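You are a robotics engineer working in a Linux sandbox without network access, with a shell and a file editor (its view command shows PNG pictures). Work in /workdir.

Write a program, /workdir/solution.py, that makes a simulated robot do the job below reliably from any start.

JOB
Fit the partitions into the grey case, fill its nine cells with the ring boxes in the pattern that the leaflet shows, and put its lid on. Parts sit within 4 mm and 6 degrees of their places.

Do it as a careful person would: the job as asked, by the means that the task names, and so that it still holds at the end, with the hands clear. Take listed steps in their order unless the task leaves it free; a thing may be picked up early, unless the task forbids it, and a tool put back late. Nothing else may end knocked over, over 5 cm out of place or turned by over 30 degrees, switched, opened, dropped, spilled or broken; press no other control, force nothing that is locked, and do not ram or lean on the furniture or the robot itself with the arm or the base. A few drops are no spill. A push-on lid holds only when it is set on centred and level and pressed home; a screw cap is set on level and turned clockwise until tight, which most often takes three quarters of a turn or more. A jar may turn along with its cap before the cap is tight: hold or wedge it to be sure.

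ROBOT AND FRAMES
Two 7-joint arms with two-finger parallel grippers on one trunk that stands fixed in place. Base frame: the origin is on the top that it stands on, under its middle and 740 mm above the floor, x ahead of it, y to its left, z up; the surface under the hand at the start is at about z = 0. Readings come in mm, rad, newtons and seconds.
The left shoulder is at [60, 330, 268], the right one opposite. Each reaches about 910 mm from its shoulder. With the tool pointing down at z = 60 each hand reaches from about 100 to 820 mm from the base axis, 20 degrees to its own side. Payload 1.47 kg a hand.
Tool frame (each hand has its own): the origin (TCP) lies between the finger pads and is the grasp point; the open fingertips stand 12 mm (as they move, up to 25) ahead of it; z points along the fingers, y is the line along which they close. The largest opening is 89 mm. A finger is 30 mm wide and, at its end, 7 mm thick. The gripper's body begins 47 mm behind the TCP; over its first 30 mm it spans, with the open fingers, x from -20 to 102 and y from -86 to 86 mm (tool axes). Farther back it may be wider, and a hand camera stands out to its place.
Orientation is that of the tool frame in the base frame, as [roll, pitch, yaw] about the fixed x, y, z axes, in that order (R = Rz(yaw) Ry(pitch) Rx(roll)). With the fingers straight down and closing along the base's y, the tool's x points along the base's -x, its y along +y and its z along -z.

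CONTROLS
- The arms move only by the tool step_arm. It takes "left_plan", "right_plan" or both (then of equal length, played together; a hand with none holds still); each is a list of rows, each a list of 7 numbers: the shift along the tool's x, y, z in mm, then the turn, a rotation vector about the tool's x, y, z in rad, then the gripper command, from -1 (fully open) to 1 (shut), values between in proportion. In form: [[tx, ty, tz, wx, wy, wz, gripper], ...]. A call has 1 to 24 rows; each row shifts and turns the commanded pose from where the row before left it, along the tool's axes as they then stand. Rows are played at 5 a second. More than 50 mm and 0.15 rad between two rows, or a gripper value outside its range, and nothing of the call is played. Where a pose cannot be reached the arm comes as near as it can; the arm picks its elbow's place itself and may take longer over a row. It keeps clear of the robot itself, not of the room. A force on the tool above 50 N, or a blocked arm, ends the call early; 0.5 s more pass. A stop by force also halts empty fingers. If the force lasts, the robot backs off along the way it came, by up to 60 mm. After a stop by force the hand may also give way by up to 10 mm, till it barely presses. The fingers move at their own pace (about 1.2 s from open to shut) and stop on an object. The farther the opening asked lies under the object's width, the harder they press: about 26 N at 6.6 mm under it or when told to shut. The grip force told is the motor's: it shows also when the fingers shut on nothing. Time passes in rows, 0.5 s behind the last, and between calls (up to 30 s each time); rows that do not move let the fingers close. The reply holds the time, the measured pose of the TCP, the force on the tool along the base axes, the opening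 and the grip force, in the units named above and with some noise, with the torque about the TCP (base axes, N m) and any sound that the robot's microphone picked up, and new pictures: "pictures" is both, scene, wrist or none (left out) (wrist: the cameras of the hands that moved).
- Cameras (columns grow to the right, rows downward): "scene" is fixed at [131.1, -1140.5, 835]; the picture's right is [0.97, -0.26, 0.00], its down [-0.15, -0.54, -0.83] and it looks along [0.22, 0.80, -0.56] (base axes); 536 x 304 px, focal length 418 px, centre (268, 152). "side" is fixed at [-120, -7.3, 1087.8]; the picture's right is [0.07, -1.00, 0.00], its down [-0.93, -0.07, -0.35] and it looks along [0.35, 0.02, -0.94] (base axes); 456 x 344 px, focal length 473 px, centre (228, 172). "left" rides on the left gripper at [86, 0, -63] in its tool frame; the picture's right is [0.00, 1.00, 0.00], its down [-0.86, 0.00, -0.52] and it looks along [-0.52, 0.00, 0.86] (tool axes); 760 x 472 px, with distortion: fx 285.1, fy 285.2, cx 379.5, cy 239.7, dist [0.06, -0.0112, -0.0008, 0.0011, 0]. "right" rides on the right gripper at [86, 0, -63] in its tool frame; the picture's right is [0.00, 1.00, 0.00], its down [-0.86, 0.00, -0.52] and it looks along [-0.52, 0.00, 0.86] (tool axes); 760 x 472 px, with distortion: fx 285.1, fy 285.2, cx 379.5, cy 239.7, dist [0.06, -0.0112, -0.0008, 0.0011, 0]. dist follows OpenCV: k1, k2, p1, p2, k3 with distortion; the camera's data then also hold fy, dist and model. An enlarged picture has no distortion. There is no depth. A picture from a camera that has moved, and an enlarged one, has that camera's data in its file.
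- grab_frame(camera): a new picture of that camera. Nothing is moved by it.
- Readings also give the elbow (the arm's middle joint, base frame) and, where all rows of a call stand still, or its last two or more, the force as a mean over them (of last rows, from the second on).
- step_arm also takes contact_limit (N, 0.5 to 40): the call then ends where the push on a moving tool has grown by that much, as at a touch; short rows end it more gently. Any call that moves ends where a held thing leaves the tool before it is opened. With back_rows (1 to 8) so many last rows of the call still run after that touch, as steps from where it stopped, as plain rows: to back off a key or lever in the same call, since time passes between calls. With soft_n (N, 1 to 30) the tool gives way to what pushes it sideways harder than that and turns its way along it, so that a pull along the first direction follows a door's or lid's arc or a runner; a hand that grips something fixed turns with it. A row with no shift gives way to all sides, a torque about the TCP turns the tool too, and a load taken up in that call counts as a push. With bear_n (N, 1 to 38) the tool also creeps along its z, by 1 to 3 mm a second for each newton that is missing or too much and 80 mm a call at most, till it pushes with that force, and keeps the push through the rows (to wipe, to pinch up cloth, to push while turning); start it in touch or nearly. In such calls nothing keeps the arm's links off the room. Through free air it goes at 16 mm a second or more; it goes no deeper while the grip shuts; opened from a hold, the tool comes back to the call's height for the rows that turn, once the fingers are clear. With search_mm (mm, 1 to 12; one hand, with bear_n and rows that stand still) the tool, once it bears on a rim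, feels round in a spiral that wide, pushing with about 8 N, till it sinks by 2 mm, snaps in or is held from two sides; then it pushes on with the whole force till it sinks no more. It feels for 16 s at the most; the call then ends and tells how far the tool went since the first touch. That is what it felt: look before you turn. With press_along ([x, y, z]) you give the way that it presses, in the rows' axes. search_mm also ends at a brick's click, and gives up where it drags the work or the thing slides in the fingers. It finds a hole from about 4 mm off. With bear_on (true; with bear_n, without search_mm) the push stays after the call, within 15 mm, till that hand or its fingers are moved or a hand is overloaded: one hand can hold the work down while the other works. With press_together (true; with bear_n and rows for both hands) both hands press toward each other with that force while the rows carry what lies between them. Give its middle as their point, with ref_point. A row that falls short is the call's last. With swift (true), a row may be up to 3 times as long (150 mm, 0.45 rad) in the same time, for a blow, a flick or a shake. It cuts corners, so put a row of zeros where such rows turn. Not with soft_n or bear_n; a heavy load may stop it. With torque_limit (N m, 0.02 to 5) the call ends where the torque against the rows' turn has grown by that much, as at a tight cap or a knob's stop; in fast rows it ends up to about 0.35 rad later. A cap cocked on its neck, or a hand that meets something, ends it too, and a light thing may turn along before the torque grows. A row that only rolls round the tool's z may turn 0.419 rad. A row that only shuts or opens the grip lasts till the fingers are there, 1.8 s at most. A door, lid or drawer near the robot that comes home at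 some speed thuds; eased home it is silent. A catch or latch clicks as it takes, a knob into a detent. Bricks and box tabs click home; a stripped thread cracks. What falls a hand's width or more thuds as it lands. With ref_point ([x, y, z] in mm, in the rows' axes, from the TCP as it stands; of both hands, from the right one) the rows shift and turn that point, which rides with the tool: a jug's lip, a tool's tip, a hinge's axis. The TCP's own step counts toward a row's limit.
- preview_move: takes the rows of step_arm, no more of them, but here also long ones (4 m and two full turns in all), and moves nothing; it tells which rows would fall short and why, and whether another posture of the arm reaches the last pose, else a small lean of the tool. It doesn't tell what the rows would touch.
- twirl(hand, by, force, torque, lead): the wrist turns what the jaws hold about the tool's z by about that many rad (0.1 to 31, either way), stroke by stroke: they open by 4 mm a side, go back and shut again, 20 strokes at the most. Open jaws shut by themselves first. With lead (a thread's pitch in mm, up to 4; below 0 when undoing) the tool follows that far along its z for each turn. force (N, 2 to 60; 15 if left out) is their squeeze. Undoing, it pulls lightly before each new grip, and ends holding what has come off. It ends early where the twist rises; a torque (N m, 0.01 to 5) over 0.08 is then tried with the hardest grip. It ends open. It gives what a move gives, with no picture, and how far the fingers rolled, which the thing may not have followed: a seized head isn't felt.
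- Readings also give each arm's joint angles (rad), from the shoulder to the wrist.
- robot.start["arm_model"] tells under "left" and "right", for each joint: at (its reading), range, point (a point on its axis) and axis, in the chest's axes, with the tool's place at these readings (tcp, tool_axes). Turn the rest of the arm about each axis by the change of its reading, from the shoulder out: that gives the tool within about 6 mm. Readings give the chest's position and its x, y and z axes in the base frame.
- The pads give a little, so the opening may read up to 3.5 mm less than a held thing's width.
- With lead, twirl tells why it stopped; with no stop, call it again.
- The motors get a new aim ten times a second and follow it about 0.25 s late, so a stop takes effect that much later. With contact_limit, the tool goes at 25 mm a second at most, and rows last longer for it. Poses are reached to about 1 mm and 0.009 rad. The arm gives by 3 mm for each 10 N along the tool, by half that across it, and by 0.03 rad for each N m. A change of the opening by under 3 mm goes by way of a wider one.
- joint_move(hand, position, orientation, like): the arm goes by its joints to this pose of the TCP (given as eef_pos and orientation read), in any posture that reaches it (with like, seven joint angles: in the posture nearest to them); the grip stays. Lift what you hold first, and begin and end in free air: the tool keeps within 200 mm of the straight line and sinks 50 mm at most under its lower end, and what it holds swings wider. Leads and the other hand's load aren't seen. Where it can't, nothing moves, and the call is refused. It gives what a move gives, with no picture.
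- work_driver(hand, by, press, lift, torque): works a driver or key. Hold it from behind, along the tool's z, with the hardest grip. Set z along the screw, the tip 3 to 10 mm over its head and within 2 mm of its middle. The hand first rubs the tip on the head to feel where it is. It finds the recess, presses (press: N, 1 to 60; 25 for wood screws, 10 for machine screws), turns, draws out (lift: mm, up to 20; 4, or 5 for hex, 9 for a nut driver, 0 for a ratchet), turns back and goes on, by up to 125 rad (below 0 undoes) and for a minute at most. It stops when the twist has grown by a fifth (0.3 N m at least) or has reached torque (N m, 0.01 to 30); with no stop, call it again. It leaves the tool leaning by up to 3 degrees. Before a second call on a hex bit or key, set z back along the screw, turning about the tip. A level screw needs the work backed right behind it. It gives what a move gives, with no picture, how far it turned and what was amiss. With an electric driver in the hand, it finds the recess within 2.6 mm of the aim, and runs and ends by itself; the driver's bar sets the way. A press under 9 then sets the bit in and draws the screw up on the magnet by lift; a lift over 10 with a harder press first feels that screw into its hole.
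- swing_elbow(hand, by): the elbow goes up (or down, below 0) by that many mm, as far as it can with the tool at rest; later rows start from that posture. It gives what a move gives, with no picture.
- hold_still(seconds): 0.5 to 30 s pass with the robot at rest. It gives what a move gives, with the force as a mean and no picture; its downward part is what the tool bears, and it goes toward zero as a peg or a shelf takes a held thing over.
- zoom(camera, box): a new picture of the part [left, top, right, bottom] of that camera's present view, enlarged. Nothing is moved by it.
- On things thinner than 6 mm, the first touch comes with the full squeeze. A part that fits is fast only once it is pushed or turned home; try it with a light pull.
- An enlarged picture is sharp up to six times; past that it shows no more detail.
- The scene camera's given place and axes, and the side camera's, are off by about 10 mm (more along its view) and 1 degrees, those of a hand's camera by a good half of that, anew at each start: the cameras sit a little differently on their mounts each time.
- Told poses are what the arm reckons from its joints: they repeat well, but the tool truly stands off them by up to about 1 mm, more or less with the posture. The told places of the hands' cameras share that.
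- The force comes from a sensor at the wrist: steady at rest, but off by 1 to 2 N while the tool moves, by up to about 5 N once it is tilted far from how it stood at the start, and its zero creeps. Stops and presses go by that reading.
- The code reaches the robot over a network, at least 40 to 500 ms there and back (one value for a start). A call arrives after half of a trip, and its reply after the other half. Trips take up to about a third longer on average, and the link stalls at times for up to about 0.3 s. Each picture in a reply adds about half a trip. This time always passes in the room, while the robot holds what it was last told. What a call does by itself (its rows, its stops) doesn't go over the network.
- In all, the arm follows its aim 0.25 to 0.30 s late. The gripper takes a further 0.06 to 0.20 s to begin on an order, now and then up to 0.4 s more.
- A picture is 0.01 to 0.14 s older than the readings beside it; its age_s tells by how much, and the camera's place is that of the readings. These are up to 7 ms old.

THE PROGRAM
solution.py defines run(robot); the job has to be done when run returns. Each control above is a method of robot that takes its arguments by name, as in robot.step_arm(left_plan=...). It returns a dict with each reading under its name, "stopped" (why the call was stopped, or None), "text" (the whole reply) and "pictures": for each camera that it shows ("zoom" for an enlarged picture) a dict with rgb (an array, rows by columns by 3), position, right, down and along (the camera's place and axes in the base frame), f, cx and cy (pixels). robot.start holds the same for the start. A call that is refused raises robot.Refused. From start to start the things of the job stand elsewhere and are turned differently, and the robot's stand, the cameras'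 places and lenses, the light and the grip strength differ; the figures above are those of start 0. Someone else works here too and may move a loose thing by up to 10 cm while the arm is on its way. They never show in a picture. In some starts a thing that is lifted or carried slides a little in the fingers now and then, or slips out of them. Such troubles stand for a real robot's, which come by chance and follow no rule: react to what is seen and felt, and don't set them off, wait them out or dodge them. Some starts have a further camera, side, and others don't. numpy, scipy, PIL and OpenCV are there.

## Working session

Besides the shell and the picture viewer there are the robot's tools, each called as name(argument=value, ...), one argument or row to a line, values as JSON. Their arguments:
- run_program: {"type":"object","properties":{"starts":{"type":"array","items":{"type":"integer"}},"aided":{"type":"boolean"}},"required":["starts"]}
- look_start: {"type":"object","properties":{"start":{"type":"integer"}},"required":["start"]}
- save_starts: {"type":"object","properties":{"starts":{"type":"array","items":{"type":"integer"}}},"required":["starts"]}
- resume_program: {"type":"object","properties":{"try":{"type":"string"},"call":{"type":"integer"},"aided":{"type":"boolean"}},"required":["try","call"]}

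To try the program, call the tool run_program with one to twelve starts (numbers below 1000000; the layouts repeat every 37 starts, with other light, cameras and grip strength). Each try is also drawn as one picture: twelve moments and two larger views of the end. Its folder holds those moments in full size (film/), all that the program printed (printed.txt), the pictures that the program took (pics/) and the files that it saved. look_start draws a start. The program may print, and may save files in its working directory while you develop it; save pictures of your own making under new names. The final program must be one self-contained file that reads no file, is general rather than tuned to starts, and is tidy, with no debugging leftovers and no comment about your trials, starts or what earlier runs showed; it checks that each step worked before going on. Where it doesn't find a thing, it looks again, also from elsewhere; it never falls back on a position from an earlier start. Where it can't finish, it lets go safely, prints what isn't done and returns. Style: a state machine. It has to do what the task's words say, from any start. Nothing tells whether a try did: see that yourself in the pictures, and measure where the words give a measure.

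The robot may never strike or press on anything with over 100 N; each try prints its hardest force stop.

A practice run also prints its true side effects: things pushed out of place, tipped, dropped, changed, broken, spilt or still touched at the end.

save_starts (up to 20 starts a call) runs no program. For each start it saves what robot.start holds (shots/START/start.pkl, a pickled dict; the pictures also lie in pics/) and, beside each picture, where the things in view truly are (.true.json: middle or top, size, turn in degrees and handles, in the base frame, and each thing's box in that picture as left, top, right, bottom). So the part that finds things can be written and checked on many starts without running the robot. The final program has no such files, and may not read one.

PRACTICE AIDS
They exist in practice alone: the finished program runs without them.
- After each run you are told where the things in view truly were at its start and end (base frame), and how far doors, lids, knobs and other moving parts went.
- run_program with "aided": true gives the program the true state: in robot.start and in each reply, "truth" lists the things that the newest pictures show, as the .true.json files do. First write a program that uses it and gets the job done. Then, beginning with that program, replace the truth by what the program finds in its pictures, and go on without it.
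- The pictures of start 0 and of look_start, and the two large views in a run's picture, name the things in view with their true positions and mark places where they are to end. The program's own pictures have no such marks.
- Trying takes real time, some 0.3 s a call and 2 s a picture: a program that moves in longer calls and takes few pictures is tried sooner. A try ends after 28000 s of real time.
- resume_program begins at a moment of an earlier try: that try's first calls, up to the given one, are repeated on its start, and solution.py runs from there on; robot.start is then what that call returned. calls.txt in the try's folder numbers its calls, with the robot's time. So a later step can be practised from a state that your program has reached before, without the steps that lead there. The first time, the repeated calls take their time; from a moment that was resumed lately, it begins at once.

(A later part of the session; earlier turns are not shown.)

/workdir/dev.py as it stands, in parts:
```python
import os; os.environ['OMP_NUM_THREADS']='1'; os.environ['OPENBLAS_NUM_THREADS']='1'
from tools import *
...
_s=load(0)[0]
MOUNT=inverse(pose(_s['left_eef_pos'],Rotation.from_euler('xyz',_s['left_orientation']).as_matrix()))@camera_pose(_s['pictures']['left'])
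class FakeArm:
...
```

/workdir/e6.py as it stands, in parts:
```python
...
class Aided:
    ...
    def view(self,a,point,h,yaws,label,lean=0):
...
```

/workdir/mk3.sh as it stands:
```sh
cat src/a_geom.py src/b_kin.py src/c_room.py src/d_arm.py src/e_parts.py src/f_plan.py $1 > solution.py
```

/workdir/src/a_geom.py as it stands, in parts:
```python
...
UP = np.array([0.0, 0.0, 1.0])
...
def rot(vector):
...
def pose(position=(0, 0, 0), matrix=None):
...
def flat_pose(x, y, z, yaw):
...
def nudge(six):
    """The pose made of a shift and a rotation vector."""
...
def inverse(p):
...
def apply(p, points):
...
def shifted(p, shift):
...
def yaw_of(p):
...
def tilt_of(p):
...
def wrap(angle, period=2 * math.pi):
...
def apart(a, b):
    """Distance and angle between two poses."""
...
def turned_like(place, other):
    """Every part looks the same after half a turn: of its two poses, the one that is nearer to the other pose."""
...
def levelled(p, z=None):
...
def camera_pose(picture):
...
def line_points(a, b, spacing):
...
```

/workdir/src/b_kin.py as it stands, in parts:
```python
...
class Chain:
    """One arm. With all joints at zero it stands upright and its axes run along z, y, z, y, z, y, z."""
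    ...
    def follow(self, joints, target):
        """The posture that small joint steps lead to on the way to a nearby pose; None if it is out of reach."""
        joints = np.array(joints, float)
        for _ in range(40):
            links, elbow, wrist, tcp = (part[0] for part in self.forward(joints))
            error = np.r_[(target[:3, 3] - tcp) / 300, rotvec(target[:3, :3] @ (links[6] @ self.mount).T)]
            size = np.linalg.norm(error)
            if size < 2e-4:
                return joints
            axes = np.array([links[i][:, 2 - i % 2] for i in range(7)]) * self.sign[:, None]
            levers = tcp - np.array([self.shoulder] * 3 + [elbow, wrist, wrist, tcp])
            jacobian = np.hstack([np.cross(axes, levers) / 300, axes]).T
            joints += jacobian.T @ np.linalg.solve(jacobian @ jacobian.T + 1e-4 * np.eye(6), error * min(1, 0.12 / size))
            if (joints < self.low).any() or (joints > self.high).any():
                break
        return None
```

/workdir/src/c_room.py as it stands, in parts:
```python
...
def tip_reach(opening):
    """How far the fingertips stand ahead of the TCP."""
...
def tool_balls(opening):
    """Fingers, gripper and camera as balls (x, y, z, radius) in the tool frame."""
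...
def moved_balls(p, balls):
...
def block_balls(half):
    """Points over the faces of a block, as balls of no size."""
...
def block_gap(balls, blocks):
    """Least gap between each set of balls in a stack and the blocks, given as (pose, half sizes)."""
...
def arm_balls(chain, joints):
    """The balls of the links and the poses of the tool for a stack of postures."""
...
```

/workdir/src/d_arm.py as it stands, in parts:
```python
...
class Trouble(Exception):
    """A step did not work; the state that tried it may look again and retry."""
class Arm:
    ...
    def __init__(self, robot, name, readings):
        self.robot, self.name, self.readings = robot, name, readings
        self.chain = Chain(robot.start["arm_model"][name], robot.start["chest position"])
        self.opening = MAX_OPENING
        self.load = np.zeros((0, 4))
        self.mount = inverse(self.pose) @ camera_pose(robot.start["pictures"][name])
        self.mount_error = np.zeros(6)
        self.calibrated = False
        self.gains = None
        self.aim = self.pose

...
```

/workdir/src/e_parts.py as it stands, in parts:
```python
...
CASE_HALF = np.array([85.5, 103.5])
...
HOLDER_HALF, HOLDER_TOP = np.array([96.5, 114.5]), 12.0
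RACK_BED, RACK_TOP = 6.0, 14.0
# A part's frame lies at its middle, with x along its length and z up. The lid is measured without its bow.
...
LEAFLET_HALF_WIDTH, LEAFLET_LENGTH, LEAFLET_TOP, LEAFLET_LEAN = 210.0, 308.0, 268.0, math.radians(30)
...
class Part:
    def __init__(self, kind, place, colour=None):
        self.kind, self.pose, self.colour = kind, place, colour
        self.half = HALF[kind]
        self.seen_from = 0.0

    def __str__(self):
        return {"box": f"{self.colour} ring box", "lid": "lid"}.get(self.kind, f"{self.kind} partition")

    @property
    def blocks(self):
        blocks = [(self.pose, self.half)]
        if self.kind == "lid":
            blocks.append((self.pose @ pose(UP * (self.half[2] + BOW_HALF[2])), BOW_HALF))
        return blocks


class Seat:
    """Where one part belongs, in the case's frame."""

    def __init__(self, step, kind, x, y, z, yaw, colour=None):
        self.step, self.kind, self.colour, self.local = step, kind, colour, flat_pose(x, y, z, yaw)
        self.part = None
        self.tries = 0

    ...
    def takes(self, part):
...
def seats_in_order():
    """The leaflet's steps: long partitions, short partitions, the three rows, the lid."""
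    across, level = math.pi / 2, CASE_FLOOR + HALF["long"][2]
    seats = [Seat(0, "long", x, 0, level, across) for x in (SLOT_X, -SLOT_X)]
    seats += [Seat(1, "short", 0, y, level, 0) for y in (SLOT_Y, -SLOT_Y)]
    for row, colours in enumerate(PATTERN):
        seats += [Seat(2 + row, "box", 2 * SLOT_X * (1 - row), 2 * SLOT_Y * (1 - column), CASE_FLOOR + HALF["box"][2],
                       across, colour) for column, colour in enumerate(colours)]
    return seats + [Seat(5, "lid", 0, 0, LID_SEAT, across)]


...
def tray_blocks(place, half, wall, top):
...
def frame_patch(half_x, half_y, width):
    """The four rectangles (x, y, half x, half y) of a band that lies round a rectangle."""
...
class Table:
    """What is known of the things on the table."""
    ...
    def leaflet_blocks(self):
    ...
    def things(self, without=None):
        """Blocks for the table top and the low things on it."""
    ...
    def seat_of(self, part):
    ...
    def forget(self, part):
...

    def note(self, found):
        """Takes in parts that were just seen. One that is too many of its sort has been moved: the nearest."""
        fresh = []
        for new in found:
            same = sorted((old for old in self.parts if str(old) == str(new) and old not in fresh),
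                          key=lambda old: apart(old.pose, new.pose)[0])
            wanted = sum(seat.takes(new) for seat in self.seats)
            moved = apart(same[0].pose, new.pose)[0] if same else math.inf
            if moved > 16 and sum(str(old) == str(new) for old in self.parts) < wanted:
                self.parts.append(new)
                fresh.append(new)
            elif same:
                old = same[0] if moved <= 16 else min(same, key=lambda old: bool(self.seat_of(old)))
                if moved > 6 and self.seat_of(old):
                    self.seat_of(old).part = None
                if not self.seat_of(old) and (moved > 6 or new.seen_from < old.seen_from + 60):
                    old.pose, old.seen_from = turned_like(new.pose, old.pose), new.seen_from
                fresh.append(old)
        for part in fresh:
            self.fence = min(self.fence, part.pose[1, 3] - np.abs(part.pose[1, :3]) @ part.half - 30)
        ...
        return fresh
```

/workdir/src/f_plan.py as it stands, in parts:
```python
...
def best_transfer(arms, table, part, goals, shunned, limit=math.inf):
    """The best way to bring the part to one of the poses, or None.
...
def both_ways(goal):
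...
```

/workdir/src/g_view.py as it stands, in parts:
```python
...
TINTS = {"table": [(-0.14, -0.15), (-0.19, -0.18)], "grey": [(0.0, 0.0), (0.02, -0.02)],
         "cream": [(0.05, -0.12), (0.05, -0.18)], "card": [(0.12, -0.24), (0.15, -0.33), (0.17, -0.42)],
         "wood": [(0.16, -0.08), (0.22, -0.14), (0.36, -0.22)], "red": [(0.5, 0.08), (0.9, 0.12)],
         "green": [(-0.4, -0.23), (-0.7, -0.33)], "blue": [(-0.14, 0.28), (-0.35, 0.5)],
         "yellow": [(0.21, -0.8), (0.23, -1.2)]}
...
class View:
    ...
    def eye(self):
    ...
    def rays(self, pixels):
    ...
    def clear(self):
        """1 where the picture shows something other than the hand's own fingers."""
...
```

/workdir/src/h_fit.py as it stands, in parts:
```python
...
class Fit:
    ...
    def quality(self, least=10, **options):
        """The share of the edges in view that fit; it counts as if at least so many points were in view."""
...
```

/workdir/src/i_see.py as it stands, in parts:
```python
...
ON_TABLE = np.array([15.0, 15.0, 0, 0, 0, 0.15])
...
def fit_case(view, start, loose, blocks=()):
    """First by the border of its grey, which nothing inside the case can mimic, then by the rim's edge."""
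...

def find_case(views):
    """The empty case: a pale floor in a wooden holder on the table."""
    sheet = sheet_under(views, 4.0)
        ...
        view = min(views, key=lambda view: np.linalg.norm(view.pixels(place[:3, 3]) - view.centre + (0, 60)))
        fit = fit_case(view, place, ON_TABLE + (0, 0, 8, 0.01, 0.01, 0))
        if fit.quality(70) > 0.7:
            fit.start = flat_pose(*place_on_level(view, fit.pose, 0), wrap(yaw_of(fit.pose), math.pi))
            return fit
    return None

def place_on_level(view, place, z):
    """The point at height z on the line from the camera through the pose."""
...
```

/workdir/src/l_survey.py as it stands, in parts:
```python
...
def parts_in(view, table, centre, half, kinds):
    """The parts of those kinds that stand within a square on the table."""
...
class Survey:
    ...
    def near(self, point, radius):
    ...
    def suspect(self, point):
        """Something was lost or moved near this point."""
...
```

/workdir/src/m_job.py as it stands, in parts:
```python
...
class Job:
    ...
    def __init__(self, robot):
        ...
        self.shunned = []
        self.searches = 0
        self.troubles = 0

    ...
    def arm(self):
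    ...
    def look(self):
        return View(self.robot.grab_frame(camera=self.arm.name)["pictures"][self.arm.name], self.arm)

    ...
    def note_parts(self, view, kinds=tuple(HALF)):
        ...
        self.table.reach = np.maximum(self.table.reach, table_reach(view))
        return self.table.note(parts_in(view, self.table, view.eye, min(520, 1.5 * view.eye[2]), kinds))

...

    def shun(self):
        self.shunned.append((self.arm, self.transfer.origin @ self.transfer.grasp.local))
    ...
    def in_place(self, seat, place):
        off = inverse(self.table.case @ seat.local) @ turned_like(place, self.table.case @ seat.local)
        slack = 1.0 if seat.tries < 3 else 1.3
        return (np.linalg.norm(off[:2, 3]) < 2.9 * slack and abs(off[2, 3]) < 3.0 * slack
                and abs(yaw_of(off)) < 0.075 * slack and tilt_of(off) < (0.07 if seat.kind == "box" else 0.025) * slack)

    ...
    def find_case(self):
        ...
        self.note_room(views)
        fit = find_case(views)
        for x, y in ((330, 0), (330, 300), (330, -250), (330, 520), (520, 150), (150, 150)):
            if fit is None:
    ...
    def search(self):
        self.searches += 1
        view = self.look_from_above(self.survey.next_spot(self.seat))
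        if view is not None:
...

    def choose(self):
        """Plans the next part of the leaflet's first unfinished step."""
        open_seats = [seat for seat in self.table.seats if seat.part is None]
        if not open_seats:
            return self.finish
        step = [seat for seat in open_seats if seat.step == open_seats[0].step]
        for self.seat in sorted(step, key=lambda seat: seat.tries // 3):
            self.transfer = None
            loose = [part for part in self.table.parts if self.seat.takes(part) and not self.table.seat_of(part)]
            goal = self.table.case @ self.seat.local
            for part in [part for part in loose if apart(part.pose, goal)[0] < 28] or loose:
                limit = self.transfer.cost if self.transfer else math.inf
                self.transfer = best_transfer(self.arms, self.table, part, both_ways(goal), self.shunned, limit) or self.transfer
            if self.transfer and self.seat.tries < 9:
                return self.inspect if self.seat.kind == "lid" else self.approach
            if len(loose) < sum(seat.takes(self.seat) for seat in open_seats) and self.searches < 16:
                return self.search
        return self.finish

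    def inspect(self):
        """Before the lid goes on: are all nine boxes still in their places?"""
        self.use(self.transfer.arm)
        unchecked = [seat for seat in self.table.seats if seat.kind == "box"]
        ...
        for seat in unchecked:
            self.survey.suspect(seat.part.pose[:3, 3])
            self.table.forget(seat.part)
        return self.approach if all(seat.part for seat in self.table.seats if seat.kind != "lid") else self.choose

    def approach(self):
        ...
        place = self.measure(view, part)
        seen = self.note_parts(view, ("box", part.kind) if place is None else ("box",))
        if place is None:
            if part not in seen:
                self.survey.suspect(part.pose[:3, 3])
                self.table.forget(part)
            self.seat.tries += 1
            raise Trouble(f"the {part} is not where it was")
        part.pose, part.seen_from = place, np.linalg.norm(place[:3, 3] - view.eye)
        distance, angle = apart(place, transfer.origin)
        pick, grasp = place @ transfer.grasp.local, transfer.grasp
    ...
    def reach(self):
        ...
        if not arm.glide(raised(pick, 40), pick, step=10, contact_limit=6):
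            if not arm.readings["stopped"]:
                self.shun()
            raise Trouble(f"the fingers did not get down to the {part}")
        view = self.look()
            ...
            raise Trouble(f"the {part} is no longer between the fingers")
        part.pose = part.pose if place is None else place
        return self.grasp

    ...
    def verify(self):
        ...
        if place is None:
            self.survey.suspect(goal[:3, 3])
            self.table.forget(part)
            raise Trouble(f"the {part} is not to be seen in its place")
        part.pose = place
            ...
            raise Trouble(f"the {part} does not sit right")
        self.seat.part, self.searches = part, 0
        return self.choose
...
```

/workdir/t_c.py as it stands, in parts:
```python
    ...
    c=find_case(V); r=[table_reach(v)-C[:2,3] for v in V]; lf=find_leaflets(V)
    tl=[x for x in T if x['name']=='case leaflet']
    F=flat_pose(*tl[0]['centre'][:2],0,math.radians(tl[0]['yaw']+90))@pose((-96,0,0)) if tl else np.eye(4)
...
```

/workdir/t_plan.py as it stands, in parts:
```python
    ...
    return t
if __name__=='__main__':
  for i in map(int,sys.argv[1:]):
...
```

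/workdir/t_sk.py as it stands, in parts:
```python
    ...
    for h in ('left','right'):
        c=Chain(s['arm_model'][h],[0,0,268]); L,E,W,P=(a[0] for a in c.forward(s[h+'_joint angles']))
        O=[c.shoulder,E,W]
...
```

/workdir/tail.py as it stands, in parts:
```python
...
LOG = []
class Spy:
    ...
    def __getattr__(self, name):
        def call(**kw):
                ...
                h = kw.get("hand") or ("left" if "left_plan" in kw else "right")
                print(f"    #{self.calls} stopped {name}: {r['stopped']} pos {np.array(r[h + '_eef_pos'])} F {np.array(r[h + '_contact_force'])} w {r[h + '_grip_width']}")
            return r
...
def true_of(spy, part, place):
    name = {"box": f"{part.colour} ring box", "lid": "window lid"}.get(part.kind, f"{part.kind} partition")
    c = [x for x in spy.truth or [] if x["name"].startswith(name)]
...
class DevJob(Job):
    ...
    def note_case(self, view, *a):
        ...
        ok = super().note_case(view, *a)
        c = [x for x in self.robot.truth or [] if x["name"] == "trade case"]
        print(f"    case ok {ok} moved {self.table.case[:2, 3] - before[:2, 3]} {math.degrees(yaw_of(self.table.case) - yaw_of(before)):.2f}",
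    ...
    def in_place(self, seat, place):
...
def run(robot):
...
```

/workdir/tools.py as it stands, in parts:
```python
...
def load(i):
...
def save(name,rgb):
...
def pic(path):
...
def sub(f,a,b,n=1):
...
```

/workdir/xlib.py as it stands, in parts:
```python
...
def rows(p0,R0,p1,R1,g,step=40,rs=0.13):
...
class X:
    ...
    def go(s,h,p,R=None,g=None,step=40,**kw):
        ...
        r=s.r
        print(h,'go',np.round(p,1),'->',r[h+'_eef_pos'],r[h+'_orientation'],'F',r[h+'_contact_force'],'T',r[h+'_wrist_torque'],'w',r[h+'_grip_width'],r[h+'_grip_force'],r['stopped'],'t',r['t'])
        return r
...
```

View /workdir/tmp/a.png

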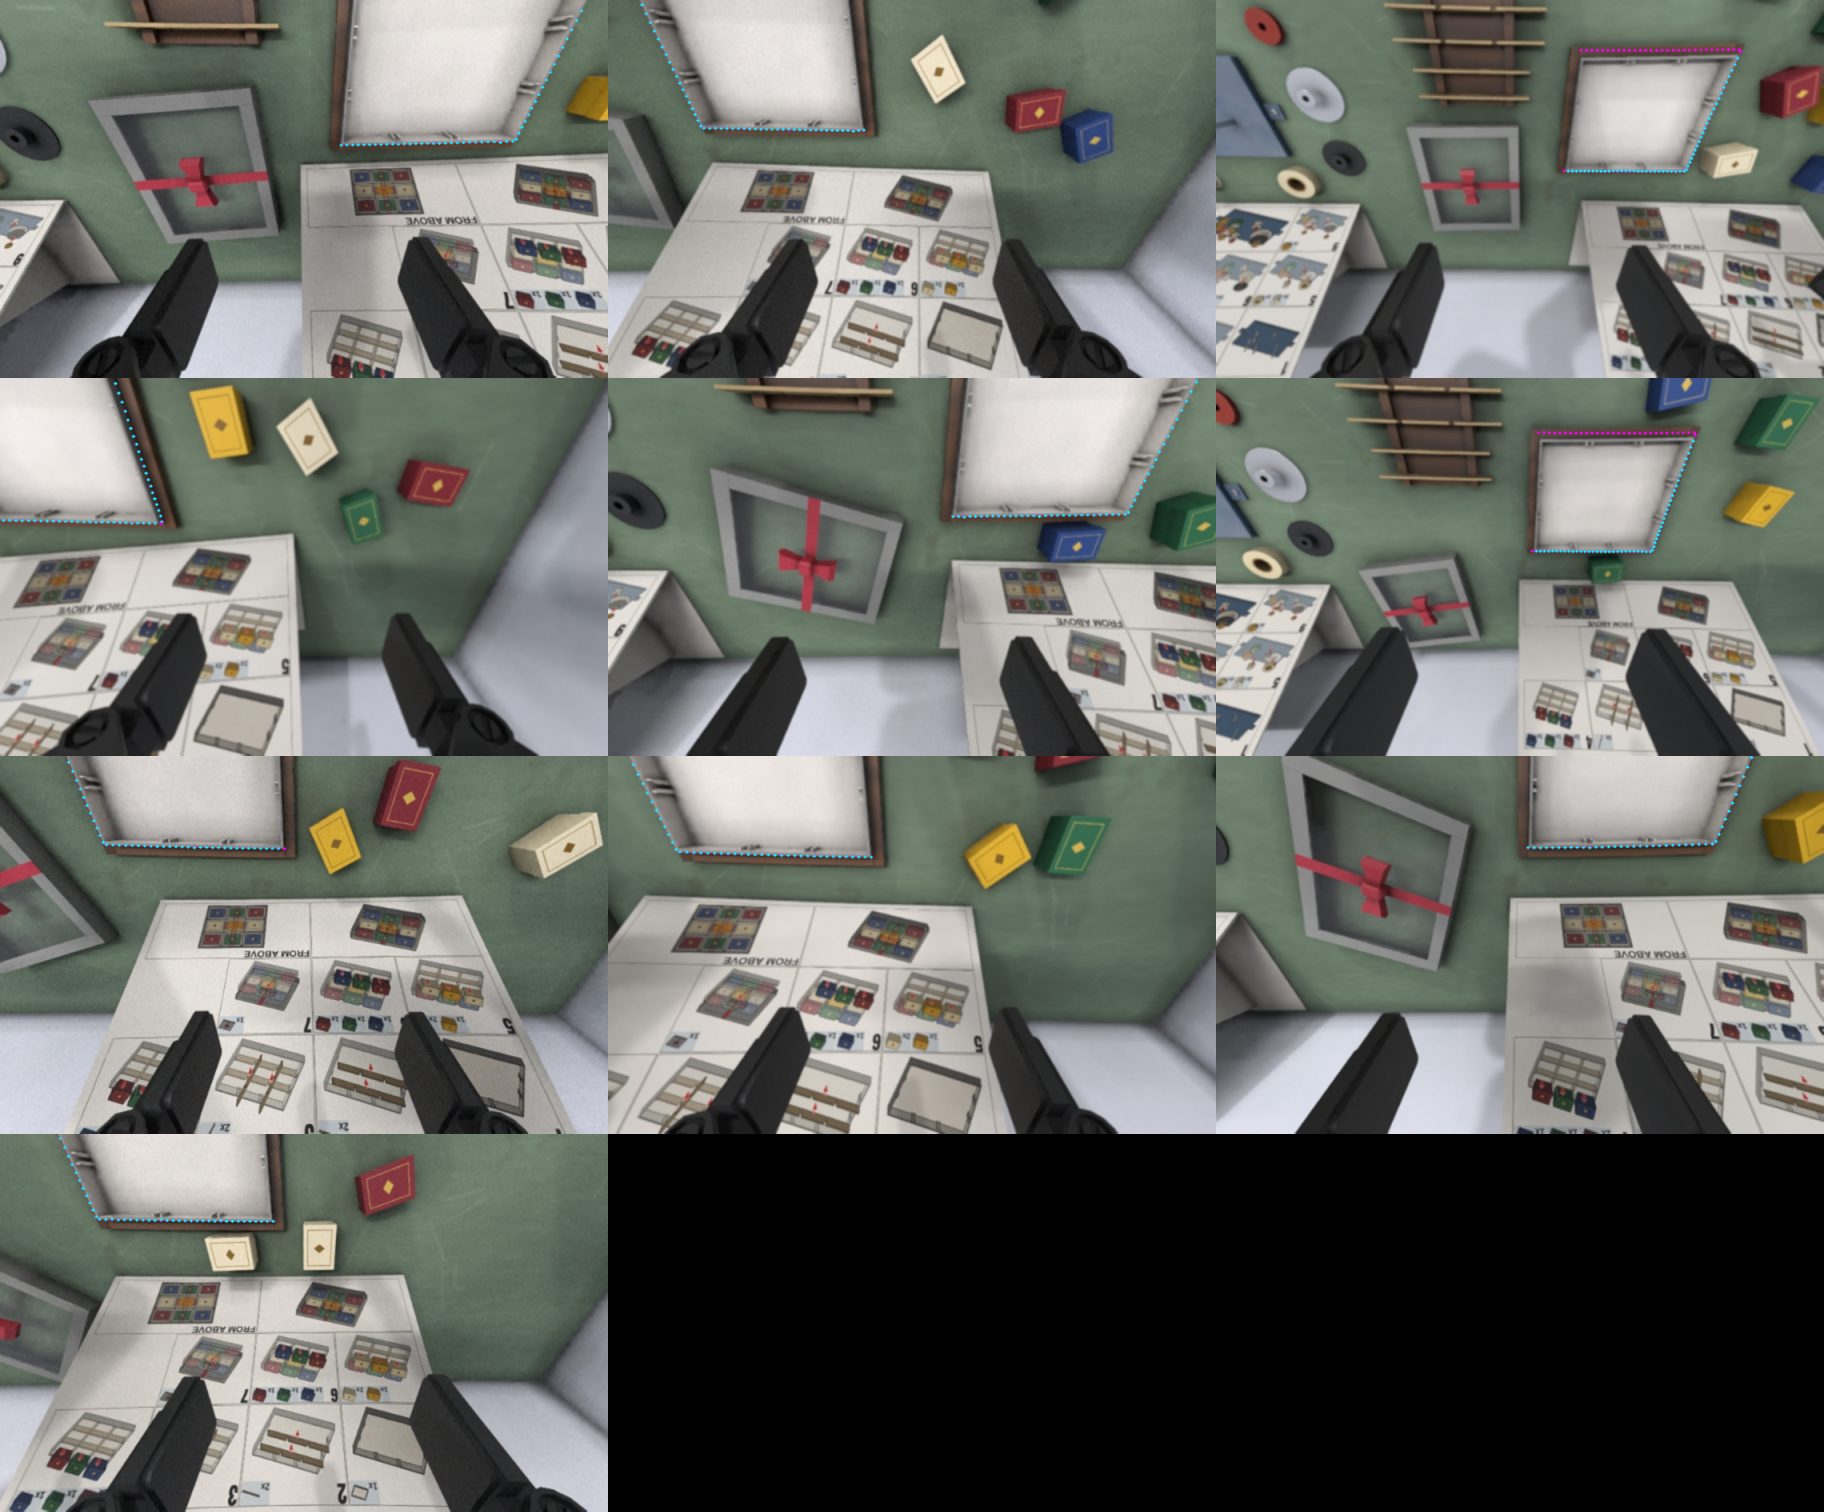

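```bash
cd /workdir; python - <<'EOF'
from tools import sub
sub('i_see.py','''def find_case(views):
    """The empty case: a pale floor in a wooden holder on the table."""''','''def find_case(views, least=70):
    """The empty case, with at least so many points of its rim in view: a pale floor in a wooden holder on the table."""''')
sub('i_see.py','''        fit = fit_case(view, place, ON_TABLE + (0, 0, 8, 0.01, 0.01, 0))
        if fit.quality(70) > 0.7:
            fit.start = flat_pose(*place_on_level(view, fit.pose, 0), wrap(yaw_of(fit.pose), math.pi))
            return fit
''','''        for leeway in (1.0, 0.2):
            fit = fit_case(view, place, ON_TABLE + leeway * np.array([0, 0, 8, 0.01, 0.01, 0]))
            if fit.quality(least) > 0.7:
                fit.start = flat_pose(*place_on_level(view, fit.pose, 0), wrap(yaw_of(fit.pose), math.pi))
                return fit
''')
sub('m_job.py','''        fit = find_case(views)
''','''        fit = find_case(views, least=45)
''')
sub('m_job.py','''        slack = 1.0 if seat.tries < 3 else 1.3
        return (np.linalg.norm(off[:2, 3]) < 2.9 * slack and abs(off[2, 3]) < 3.0 * slack
                and abs(yaw_of(off)) < 0.075 * slack and tilt_of(off) < (0.07 if seat.kind == "box" else 0.025) * slack)''',
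'''        slack = 1.0 if seat.tries < 3 else 1.25
        height, tilt = {"box": (3.0, 0.07), "lid": (3.0, 0.03)}.get(seat.kind, (4.0, 0.045))
        return (np.linalg.norm(off[:2, 3]) < 3.1 * slack and abs(off[2, 3]) < height * slack
                and abs(yaw_of(off)) < 0.075 * slack and tilt_of(off) < tilt * slack)''')
sub('m_job.py','''            if not arm.readings["stopped"]:
                self.shun()
''','''            if not arm.readings["stopped"] or self.seat.tries > 1:
                self.shun()
''')
sub('m_job.py','''        part.pose = part.pose if place is None else place
        return self.grasp''','''        return self.grasp''')
sub('m_job.py','''            for part in [part for part in loose if apart(part.pose, goal)[0] < 28] or loose:
''','''            near = [part for part in loose if apart(part.pose, goal)[0] < 28]
            if near and self.in_place(self.seat, near[0].pose):
                self.seat.part = near[0]
                return self.choose
            for part in near or loose:
''')
EOF
cat > fake.py <<'EOF'
"""Offline stand-in for the robot: kinematics, crude contacts, ray-cast pictures. For logic tests only."""
import os; os.environ['OMP_NUM_THREADS']='1'; os.environ['OPENBLAS_NUM_THREADS']='1'
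import sys,copy,io,contextlib
from tools import load,save
G={}
import glob
for f in sorted(glob.glob('/workdir/src/[a-m]_*.py'))+['/workdir/tail.py']: exec(compile(open(f).read(),f,'exec'),globals())
cv2.setNumThreads(1)
def col(name,g,i=0):
    r,b=TINTS[name][i]; return np.array([(g+3)*math.exp(r)-3,g,(g+3)*math.exp(b)-3])
BOXC=dict(red=col('red',55,1),green=col('green',95,1),blue=col('blue',80,1),yellow=col('yellow',160,1),cream=col('cream',190,1))
class Refused(Exception): pass
class Fake:
    Refused=Refused
    def __init__(s,i,seed=0,p_slip=0,p_move=0,p_drop=0):
        s.rng=np.random.default_rng(seed); s.p_slip,s.p_move,s.p_drop=p_slip,p_move,p_drop
        st,T=load(i); s.start=dict(st); s.t=0; s.parts=[]; s.events=[]
        s.case=flat_pose(315,390,0,0); s.leaf=None
        for x in T:
            n,c,a=x['name'],x['centre'],math.radians(x['yaw'])
            if 'partition' in n: s.parts.append(Part(n.split()[0],flat_pose(*c,a)))
            if 'ring box' in n: s.parts.append(Part('box',flat_pose(*c,a),n.split()[0]))
            if n=='window lid': s.parts.append(Part('lid',flat_pose(c[0],c[1],14,a)))
            if n=='trade case': s.case=flat_pose(*c[:2],0,a+math.pi/2)
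            if n=='case leaflet': s.leaf=flat_pose(*c[:2],0,a+math.pi/2)@pose((-94,0,0))
        if s.leaf is None: s.leaf=flat_pose(315+150,390+90,0,0)
        s.rack=flat_pose(*np.mean([p.pose[:2,3] for p in s.parts if p.kind in('long','short')],0),0,0)
        s.far,s.left=s.case[0,3]+377,s.case[1,3]+595
        s.ch={h:Chain(st['arm_model'][h],st['chest position']) for h in('left','right')}
        s.q={h:np.array(st[h+'_joint angles']) for h in s.ch}; s.w={h:88.8 for h in s.ch}; s.held={h:None for h in s.ch}
        told={h:pose(st[h+'_eef_pos'],Rotation.from_euler('xyz',st[h+'_orientation']).as_matrix()) for h in s.ch}
        s.mount={h:inverse(told[h])@camera_pose(st['pictures'][h]) for h in s.ch}
        s.err={h:nudge(s.rng.normal(0,1,6)*(3,3,4,.006,.006,.006)) for h in s.ch}
        s.pic={h:st['pictures'][h] for h in s.ch}; s.rays={}
        for h,p in s.pic.items():
            u,v=np.meshgrid(np.arange(760),np.arange(472))
            f=cv2.undistortPoints(np.stack([u,v],-1).reshape(-1,1,2).astype(float),np.array([[p['f'],0,p['cx']],[0,p['fy'],p['cy']],[0,0,1]]),np.array(p['dist']))[:,0]
            s.rays[h]=np.column_stack([f,np.ones(len(f))]).reshape(472,760,3).astype(np.float32)
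        s.start.update(s.reply()); s.start['pictures']={h:s.render(h) for h in s.ch}; s.start['truth']=s.truth()
    def tool(s,h): return s.ch[h].tool(s.q[h])
    def truth(s):
        nm=lambda p:{'box':f'{p.colour} ring box','lid':'window lid'}.get(p.kind,p.kind+' partition')
        return [dict(name=nm(p),centre=p.pose[:3,3]+UP*10*(p.kind=='lid'),yaw=math.degrees(yaw_of(p.pose))) for p in s.parts]+[dict(name='trade case',centre=s.case[:3,3],yaw=math.degrees(yaw_of(s.case))-90)]
    def reply(s,stopped=None):
        r=dict(t=s.t,stopped=stopped)
        for h in s.ch:
            T=s.tool(h); r.update({h+'_eef_pos':T[:3,3].round(1),h+'_orientation':Rotation.from_matrix(T[:3,:3]).as_euler('xyz'),h+'_joint angles':s.q[h].copy(),h+'_grip_width':round(s.w[h],1),h+'_contact_force':np.zeros(3),h+'_wrist_torque':np.zeros(3)})
        return r
    def leaf_block(s): return (s.leaf@pose(matrix=rot((0,LEAFLET_LEAN,0)))@pose((2,0,154)),np.array([2,210,154.]))
    def scene(s):
        B=[(pose((s.far-1000,s.left-2000,-20)),np.array([1000,2000,20.]),col('table',100),None),(pose((s.far+50,0,0)),np.array([50,3000,3000.]),np.array([165,167,180.]),None),(pose((0,s.left+50,0)),np.array([3000,50,3000.]),np.array([165,167,180.]),None)]
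        B+=[(*b,col('grey',150),None) for b in tray_blocks(s.case,CASE_HALF,3,26)]+[(s.case,np.r_[CASE_HALF-1,3],col('grey',190,1),None)]
        B+=[(*b,col('wood',75,2),None) for b in tray_blocks(s.case,HOLDER_HALF,10,12)]+[(s.rack,np.array([68,58,6.]),col('wood',70,2),None),(*s.leaf_block(),col('grey',190,1),None)]
        for p in s.parts:
            if p.kind=='box': B.append((p.pose,p.half,BOXC[p.colour],p.colour))
            elif p.kind=='lid':
                B+=[(p.pose@pose((x,y,13)),np.array([a,b,1]),col('grey',125),None) for x,y,a,b in frame_patch(107-16.5,89-16.5,16.5)]
                B+=[(p.pose@pose((x,y,0)),np.array([a,b,13.9]),col('grey',125),None) for x,y,a,b in frame_patch(105,87,2)]
                B+=[(p.pose@pose((0,0,14)),np.array([7,89,.3]),col('red',65,1),None),(*p.blocks[1],col('red',65,1),None)]
            else: B.append((p.pose,p.half,col('card',150,1),None))
        for h in s.ch:
            T=s.tool(h); z=tip_reach(s.w[h])
            for sd in(1,-1): B+=[(T@pose((0,sd*(s.w[h]/2+3.5),z-20)),np.array([15,3.5,20]),np.array([22,22,22.]),None),(T@pose((0,sd*(s.w[h]/2+10),z-45)),np.array([12,8,25]),np.array([22,22,22.]),None)]
        return B
    def render(s,h):
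        told=s.tool(h)@s.mount[h]; cam=told@s.err[h]; p=s.pic[h]
        depth=np.full((472,760),1e9,np.float32); img=np.full((472,760,3),90,np.float32)
        for P,half,c,tex in s.scene():
            L=inverse(P)@cam; cs=apply(inverse(L),np.array(list(itertools.product((1,-1),repeat=3)))*half)
            if (cs[:,2]<1).all(): continue
            sl=(slice(None),slice(None))
            if (cs[:,2]>1).all():
                n=np.clip(cs[:,:2]/cs[:,2:],-3,3); px=np.vstack([n,n*(1+0.06*np.minimum((n*n).sum(1,keepdims=True),2))])*p['f']+(p['cx'],p['cy'])
                lo=np.clip(px.min(0)-12,0,(760,472)).astype(int); hi=np.clip(px.max(0)+12,0,(760,472)).astype(int)
                if (hi<=lo).any(): continue
                sl=(slice(lo[1],hi[1]),slice(lo[0],hi[0]))
            r=s.rays[h][sl]; R=L[:3,:3].astype(np.float32); o=L[:3,3].astype(np.float32); half=half.astype(np.float32)
            d=[r[...,0]*R[k,0]+r[...,1]*R[k,1]+R[k,2]+1e-9 for k in range(3)]
            en=[(-np.sign(d[k])*half[k]-o[k])/d[k] for k in range(3)]; lv=[(np.sign(d[k])*half[k]-o[k])/d[k] for k in range(3)]
            t=np.maximum(np.maximum(en[0],en[1]),en[2]); hit=(t<np.minimum(np.minimum(lv[0],lv[1]),lv[2]))&(t>1)&(t<depth[sl])
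            if not hit.any(): continue
            top=(t==en[2])[hit]; sh=np.where(top,1,np.where((t==en[0])[hit],.7,.6)) if half[2]<100 else np.ones(len(top))
            C=c*sh[:,None]
            if tex:
                x,y=np.abs(o[0]+t*d[0])[hit],np.abs(o[1]+t*d[1])[hit]; fp=(t[hit]/285)
                ink_=np.maximum(np.clip(.5+(.6-np.abs(np.maximum(x-21.5,y-14.5)))/fp,0,1),np.clip(.5+(1-x/5.8-y/6.8)*4.4/fp,0,1))*top*(o[2]>0)
                C=C+(np.array([110,85,40.] if tex in('cream','yellow') else [225,185,90.])-C)*ink_[:,None]
            img[sl][hit]=C; depth[sl][hit]=t[hit]
        img=np.clip(cv2.GaussianBlur(img,(0,0),.6)+s.rng.normal(0,1.5,img.shape),0,255).astype(np.uint8); s.last=img
        return dict(p,rgb=img,position=told[:3,3],right=told[:3,0],down=told[:3,1],along=told[:3,2])
    def grab_frame(s,camera): s.t+=.3; return dict(t=s.t,stopped=None,pictures={camera:s.render(camera)},truth=s.truth())
    def level(s,p):
        loc=apply(inverse(s.case),p.pose[:3,3])
        if (np.abs(loc[:2])<CASE_HALF).all(): return 31 if p.kind=='lid' else p.half[2]+3
        return p.half[2]+6*bool(p.kind in('long','short') and (np.abs(p.pose[:2,3]-s.rack[:2,3])<70).all())
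    def note(s,x): s.events.append(x); print('    !! '+x)
    def touching(s,h):
        T=s.tool(h); hp=s.held[h] and s.held[h][0]
        tb=Table(); tb.case=s.case; tb.parts=s.parts
        balls=moved_balls(T,tool_balls(s.w[h]))
        if block_gap(np.vstack([balls,arm_balls(s.ch[h],s.q[h])[0][0]]),[s.leaf_block()])<0: s.note('LEAFLET HIT')
        if hp and hp.pose[2,3]<s.level(hp)-.01: return True
        if block_gap(balls,tb.things(hp))<-.7: return True
    def carry(s,h):
        if s.held[h]: s.held[h][0].pose=s.tool(h)@s.held[h][1]
    def drop(s,h,scatter=0):
        p=s.held[h][0]; s.held[h]=None; p.pose=levelled(p.pose,s.level(p))
        if scatter: s.shove(p,scatter)
    def shove(s,p,r):
        for k in range(200):
            a=s.rng.uniform(0,7); new=shifted(p.pose,(r+k/2)*np.array([math.cos(a),math.sin(a),0]))@flat_pose(0,0,0,s.rng.normal(0,.3)); new[2,3]=p.half[2]
            tb=Table(); tb.case=s.case; tb.parts=s.parts; tb.leaflet=s.leaf
            if block_gap(moved_balls(new,block_balls(p.half)),tb.things(p)[1:]+tb.leaflet_blocks()+[(s.case,np.r_[HOLDER_HALF,50]),(s.rack,np.array([70,60,50]))])>8 and np.hypot(new[0,3]-60,abs(new[1,3])-330)>110: p.pose=new; return
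    def step_arm(s,left_plan=None,right_plan=None,contact_limit=None,**kw):
        h='left' if left_plan else 'right'; rows=np.array(left_plan or right_plan); aim=s.tool(h); s.t+=.7
        assert len(rows)<=24 and np.linalg.norm(rows[:,:3],axis=1).max()<=50 and np.linalg.norm(rows[:,3:6],axis=1).max()<=.15
        if not s.held[h] and len(rows)>5 and rows[:,2].sum()>40 and s.rng.random()<s.p_move:
            p=min(s.parts,key=lambda p:apart(p.pose,aim)[0])
            if p.kind in('box','lid') and s.level(p)==p.half[2]: s.shove(p,60); s.note(f'moved {p} to {p.pose[:2,3]}')
        slip=s.held[h] and rows[:,2].sum()<-50 and s.rng.random()<s.p_slip
        for k,row in enumerate(rows):
            s.t+=.2; want=(1-row[6])/2*88.8
            if s.held[h] and want>s.w[h]: s.drop(h)
            if not s.held[h]:
                T=s.tool(h); old=s.w[h]; s.w[h]=want
                for p in s.parts if want<old else []:
                    loc=inverse(T)@p.pose; P,half=p.blocks[-1]; half=np.array([34,11,10]) if p.kind=='lid' else half
                    ax=np.abs(loc[1,:3]).argmax()
                    if want<2*half[ax]<old+1 and block_gap(np.array([[*apply(T,(x,0,tip_reach(2*half[ax])-3)),0] for x in(-12,0,12)]),[(P,half)])<0:
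                        fix=np.cross(loc[:3,ax]*np.sign(loc[1,ax]),(0,1,0)); loc=pose(loc[:3,3]*(1,0,1),rot(fix)@loc[:3,:3])
                        s.held[h]=(p,loc); s.w[h]=2*half[ax]-.3; break
            n=max(1,int(np.linalg.norm(row[:3])/(1 if contact_limit and aim[2,3]<75 else 10)))
            for j in range(1,n+1):
                q=s.ch[h].follow(s.q[h],aim@nudge(row[:6]*j/n))
                if q is None: s.note('out of reach'); return s.reply()
                before=s.tool(h)[2,3]; s.q[h]=q; s.carry(h)
                if s.touching(h) and (s.tool(h)[2,3]<before-.05 or not contact_limit and s.tool(h)[2,3]<before+.05 and row[:6].any()):
                    if not contact_limit: s.note('HARD CONTACT')
                    return s.reply('contact')
            aim=aim@nudge(row[:6])
            if slip and k==3: s.note(f'slip {s.held[h][0]}'); s.drop(h); s.w[h]=0; return s.reply('the held thing left the tool')
        return s.reply()
    def joint_move(s,hand,position,orientation,like):
        h=hand; q0=s.q[h]; q1=np.array(like); s.t+=1+np.abs(q1-q0).max()
        drop=s.held[h] and s.held[h][0].kind=='box' and s.rng.random()<s.p_drop
        for k,q in enumerate(line_points(q0,q1,.1)):
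            s.q[h]=q; s.carry(h)
            if s.touching(h): s.note('HIT in joint_move'); return s.reply('contact')
            if drop and k==3: s.note(f'dropped {s.held[h][0]}'); s.drop(h,20); s.w[h]=0; return s.reply('the held thing left the tool')
        return s.reply()
    def verdict(s):
        ok=0
        for seat in seats_in_order():
            g=s.case@seat.local
            ok+=any(seat.takes(p) and np.allclose(apart(turned_like(p.pose,g),g),0,atol=(4,.105)) for p in s.parts)
        return ok
def one(i,**kw):
    f=Fake(i,**kw); buf=io.StringIO(); t0=time.time(); spy=Spy(f); LOG.clear(); job=DevJob(spy)
    with contextlib.redirect_stdout(buf):
        try: job.run()
        except Exception: print(traceback.format_exc()); f.events.append('CRASH')
    open(f'/workdir/tmp/fake{i}.txt','w').write(buf.getvalue())
    tr=[l for l in buf.getvalue().split('\n') if l and l[0] not in ' [']
    print(i,'seated',f.verdict(),f't {f.t:.0f} pics {spy.pics} real {time.time()-t0:.0f}',f.events[:8],tr[:8],flush=True)
    return f,job
if __name__=='__main__':
    kw=eval('dict('+sys.argv[2]+')') if len(sys.argv)>2 else {}
    for i in eval(sys.argv[1]): f,job=one(i,**kw)
    save('fake.png',f.start['pictures']['right']['rgb'])
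EOF
timeout 500 python fake.py "[0]"; head -50 tmp/fake0.txt | cut -c1-200
```

```text
0 seated 3 t 93 pics 20 real 24 [] ['Not done: short partition at (0, -34) in the case; blue ring box at (56, 68) in the case; green ring box at (56, 0) in the case; red ring box at (56, -68) in the case; cream ring box at (0, 68) in the case; yellow ring box at (0, 0) in the case; cream ring box at (0, -68) in the case; red ring box at (-56, 68) in the case; green ring box at (-56, 0) in the case; blue ring box at (-56, -68) in the case; lid at (0, 0) in the case']
[0s #0] find_case
    case [360.2 -15.9   0. ] yaw 0.0 tilt 0.0 leaflet [484.3  45.1   0. ] yaw 0.0 tilt 0.0 reach [716.8 565.4] [('right', False, array([0., 0., 0., 0., 0., 0.])), ('left', False, array([0., 0., 0., 0.
[0s #0] calibrate
    pic 0 call 3 tool [ 341.3 -101.1  261.4]
    pic 1 call 5 tool [371.5  70.2 261.4]
    pic 2 call 7 tool [363.9 -25.4 236.4]
    pic 3 call 9 tool [363.6  -6.3 236.4]
    saw 7, known 7
      cream ring box [504. 338.  20.] err [1. 0. 0.] yaw -0.1
      yellow ring box [405.5 182.9  20. ] err [ 0.5 -0.1  0. ] yaw 0.2
      lid [ 497.5 -299.1   14. ] err [-0.5 -0.1  0. ] yaw -0.1
      long partition [ 262.7 -264.5   17. ] err [-0.3  0.5  0. ] yaw -0.1
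      long partition [ 228.7 -264.7   17. ] err [-0.3  0.3  0. ] yaw -0.1
      short partition [ 296.7 -264.8   17. ] err [-0.3  0.2  0. ] yaw -0.1
      short partition [ 330.7 -264.7   17. ] err [-0.3  0.3  0. ] yaw -0.1
    saw 4, known 8
      cream ring box [381.5 315.   20. ] err [0.5 0.  0. ] yaw -0.2
      cream ring box [503.6 337.8  20. ] err [ 0.6 -0.2  0. ] yaw -0.3
      yellow ring box [405.2 183.   20. ] err [ 0.2 -0.   0. ] yaw -0.1
      lid [ 497.5 -299.1   14. ] err [-0.5 -0.1  0. ] yaw -0.1
    saw 6, known 13
      blue ring box [192.   10.3  20. ] err [0.  0.3 0. ] yaw -0.0
      green ring box [186.9 -69.6  20. ] err [-0.1  0.4  0. ] yaw -0.2
      blue ring box [161.6 209.2  20. ] err [0.6 0.2 0. ] yaw -0.2
      green ring box [206.9 307.1  20. ] err [0.9 0.1 0. ] yaw 0.1
      red ring box [192.3 100.3  20. ] err [0.3 0.3 0. ] yaw -0.2
      yellow ring box [405.2 183.   20. ] err [ 0.2 -0.   0. ] yaw -0.1
    saw 5, known 13
      blue ring box [192.2  10.3  20. ] err [0.2 0.3 0. ] yaw -0.1
      green ring box [187.  -69.6  20. ] err [0.  0.4 0. ] yaw -0.2
      red ring box [192.3 100.3  20. ] err [0.3 0.3 0. ] yaw -0.2
      lid [ 497.5 -299.3   14. ] err [-0.5 -0.3  0. ] yaw -0.1
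      short partition [ 364.7 -114.4   14. ] err [ 33.7 150.6  -3. ] yaw 90.0
    pic 4 call 12 tool [377.1 -95.9 260.5]
    pic 5 call 14 tool [318.8  63.8 260.5]
    pic 6 call 16 tool [368.  -18.8 235.5]
    pic 7 call 18 tool [368.3  -1.3 235.5]
    saw 3, known 13
      red ring box [192.1 100.   20. ] err [ 0.1 -0.   0. ] yaw 0.0
      yellow ring box [405.2 183.   20. ] err [ 0.2 -0.   0. ] yaw -0.1
      lid [ 497.8 -299.1   14. ] err [-0.2 -0.1  0. ] yaw 0.0
    saw 7, known 14
      blue ring box [161. 209.  20.] err [-0. -0.  0.] yaw -0.0
      green ring box [206.  306.9  20. ] err [ 0.  -0.1  0. ] yaw -0.1
      red ring box [192. 100.  20.] err [-0. -0.  0.] yaw -0.0
      red ring box [335.  398.8  20. ] err [-0.  -0.2  0. ] yaw -0.1
      cream ring box [380.9 315.   20. ] err [-0.1  0.   0. ] yaw 0.1
      yellow ring box [404.7 182.7  20. ] err [-0.3 -0.3  0. ] yaw 0.2
      lid [ 495.7 -275.6   14. ] err [-2.3 23.4  0. ] yaw -0.0
    saw 6, known 14
```

```bash
cd /workdir; python - <<'EOF'
from tools import sub
import re
s=open('src/e_parts.py').read()
i=s.index('    def note(self, found):')
s=s[:i]+'''    def note(self, found):
        """Takes in parts that were just seen; each takes the place of what was thought to stand there."""
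        for new in found:
            rivals = [old for old in self.parts if old.overlaps(new)]
            if any(new.seen_from > max(old.seen_from + 60, 260) for old in rivals):
                continue
            old = next((old for old in rivals if str(old) == str(new)), None)
            for other in rivals:
                if other is not old:
                    self.forget(other)
            if old is None:
                self.parts.append(new)
                self.fence = min(self.fence, new.pose[1, 3] - np.abs(new.pose[1, :3]) @ new.half - 30)
            elif not self.seat_of(old) or apart(old.pose, new.pose)[0] > 6:
                old.pose, old.seen_from = turned_like(new.pose, old.pose), new.seen_from
                if self.seat_of(old):
                    self.seat_of(old).part = None
'''
open('src/e_parts.py','w').write(s)
sub('e_parts.py','''    @property
    def blocks(self):''','''    def overlaps(self, other):
        """Whether two sightings are too near each other to be of two parts."""
        alike = self.kind == other.kind or {self.kind, other.kind} == {"long", "short"}
        return alike and bool((np.abs(apply(inverse(self.pose), other.pose[:3, 3])) < self.half + 11).all())

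    @property
    def blocks(self):''')
sub('e_parts.py','''    def __init__(self, step, kind, x, y, z, yaw, colour=None):
        self.step, self.kind, self.colour, self.local = step, kind, colour, flat_pose(x, y, z, yaw)
        self.part = None
        self.tries = 0''','''    def __init__(self, kind, x, y, z, yaw, colour=None):
        self.kind, self.colour, self.local = kind, colour, flat_pose(x, y, z, yaw)
        self.part = None
        self.tries = self.searches = 0''')
sub('e_parts.py','Seat(0, "long"','Seat("long"'); sub('e_parts.py','Seat(1, "short"','Seat("short"'); sub('e_parts.py','Seat(2 + row, "box"','Seat("box"'); sub('e_parts.py','Seat(5, "lid"','Seat("lid"')
sub('e_parts.py','RACK_BED, RACK_TOP = 6.0, 14.0','RACK_BED = 6.0')
s=open('src/m_job.py').read()
i=s.index('    def choose(self):'); j=s.index('    def inspect(self):')
s=s[:i]+'''    def choose(self):
        """Plans the next part in the leaflet's order; one that makes trouble waits for the others of its kind."""
        open_seats = [seat for seat in self.table.seats if seat.part is None]
        stage = [seat for seat in open_seats if seat.kind == open_seats[0].kind and seat.tries < 10 and seat.searches < 14]
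        for self.seat in sorted(stage, key=lambda seat: seat.tries // 3):
            self.transfer = None
            loose = [part for part in self.table.parts if self.seat.takes(part) and not self.table.seat_of(part)]
            goal = self.table.case @ self.seat.local
            near = [part for part in loose if apart(part.pose, goal)[0] < 28]
            if near and self.in_place(self.seat, near[0].pose):
                self.seat.part = near[0]
                return self.choose
            for part in near or loose:
                limit = self.transfer.cost if self.transfer else math.inf
                self.transfer = best_transfer(self.arms, self.table, part, both_ways(goal), self.shunned, limit) or self.transfer
            if self.transfer:
                return self.inspect if self.seat.kind == "lid" else self.approach
            if self.seat.searches < 3:
                return self.search
        return self.search if stage else self.finish

'''+s[j:]
open('src/m_job.py','w').write(s)
sub('m_job.py','        self.searches += 1\n','        self.seat.searches += 1\n')
sub('m_job.py','        self.searches = 0\n','')
sub('m_job.py','self.seat.part, self.searches = part, 0','self.seat.part = part')
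sub('m_job.py','''        return self.table.note(parts_in(view, self.table, view.eye, min(520, 1.5 * view.eye[2]), kinds))''','''        found = parts_in(view, self.table, view.eye, min(520, 1.5 * view.eye[2]), kinds)
        self.table.note(found)
        return found''')
sub('m_job.py','''        seen = self.note_parts(view, ("box", part.kind) if place is None else ("box",))
        if place is None:
            if part not in seen:
                self.survey.suspect(part.pose[:3, 3])
                self.table.forget(part)
            self.seat.tries += 1
            raise Trouble(f"the {part} is not where it was")
        part.pose, part.seen_from = place, np.linalg.norm(place[:3, 3] - view.eye)
''','''        if place is None:
            self.lose(part)
        self.note_parts(view, ("box", part.kind) if place is None else ("box",))
        if place is None:
            self.seat.tries += 1
            raise Trouble(f"the {part} is not where it was")
        part.pose, part.seen_from = place, np.linalg.norm(place[:3, 3] - view.eye)
''')
sub('m_job.py','''    def shun(self):''','''    def lose(self, part):
        self.survey.suspect(part.pose[:3, 3])
        self.table.forget(part)

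    def shun(self):''')
sub('m_job.py','''            self.survey.suspect(seat.part.pose[:3, 3])
            self.table.forget(seat.part)
''','''            self.lose(seat.part)
''')
sub('m_job.py','''            self.survey.suspect(goal[:3, 3])
            self.table.forget(part)
''','''            self.lose(part)
''')
EOF
(timeout 570 python fake.py "range(0,7)" > tmp/f1.txt & timeout 570 python fake.py "range(7,14)" > tmp/f2.txt; wait); cat tmp/f1.txt tmp/f2.txt | cut -c1-400
```

```text
0 seated 14 t 314 pics 65 real 46 [] ['The case is packed and its lid is on.']
1 seated 14 t 316 pics 65 real 37 [] ['The case is packed and its lid is on.']
2 seated 14 t 321 pics 65 real 35 [] ['The case is packed and its lid is on.']
3 seated 14 t 331 pics 65 real 35 [] ['The case is packed and its lid is on.']
4 seated 14 t 320 pics 65 real 35 [] ['The case is packed and its lid is on.']
5 seated 14 t 319 pics 65 real 36 [] ['The case is packed and its lid is on.']
6 seated 14 t 333 pics 66 real 37 [] ['The case is packed and its lid is on.']
7 seated 14 t 343 pics 66 real 43 [] ['The case is packed and its lid is on.']
8 seated 14 t 313 pics 65 real 39 [] ['The case is packed and its lid is on.']
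9 seated 14 t 340 pics 65 real 36 [] ['The case is packed and its lid is on.']
10 seated 14 t 313 pics 65 real 35 [] ['The case is packed and its lid is on.']
11 seated 14 t 309 pics 65 real 34 [] ['The case is packed and its lid is on.']
12 seated 12 t 348 pics 70 real 56 [] ['Not done: cream ring box at (0, -68) in the case; lid at (0, 0) in the case']
13 seated 14 t 347 pics 66 real 37 [] ['The case is packed and its lid is on.']
```

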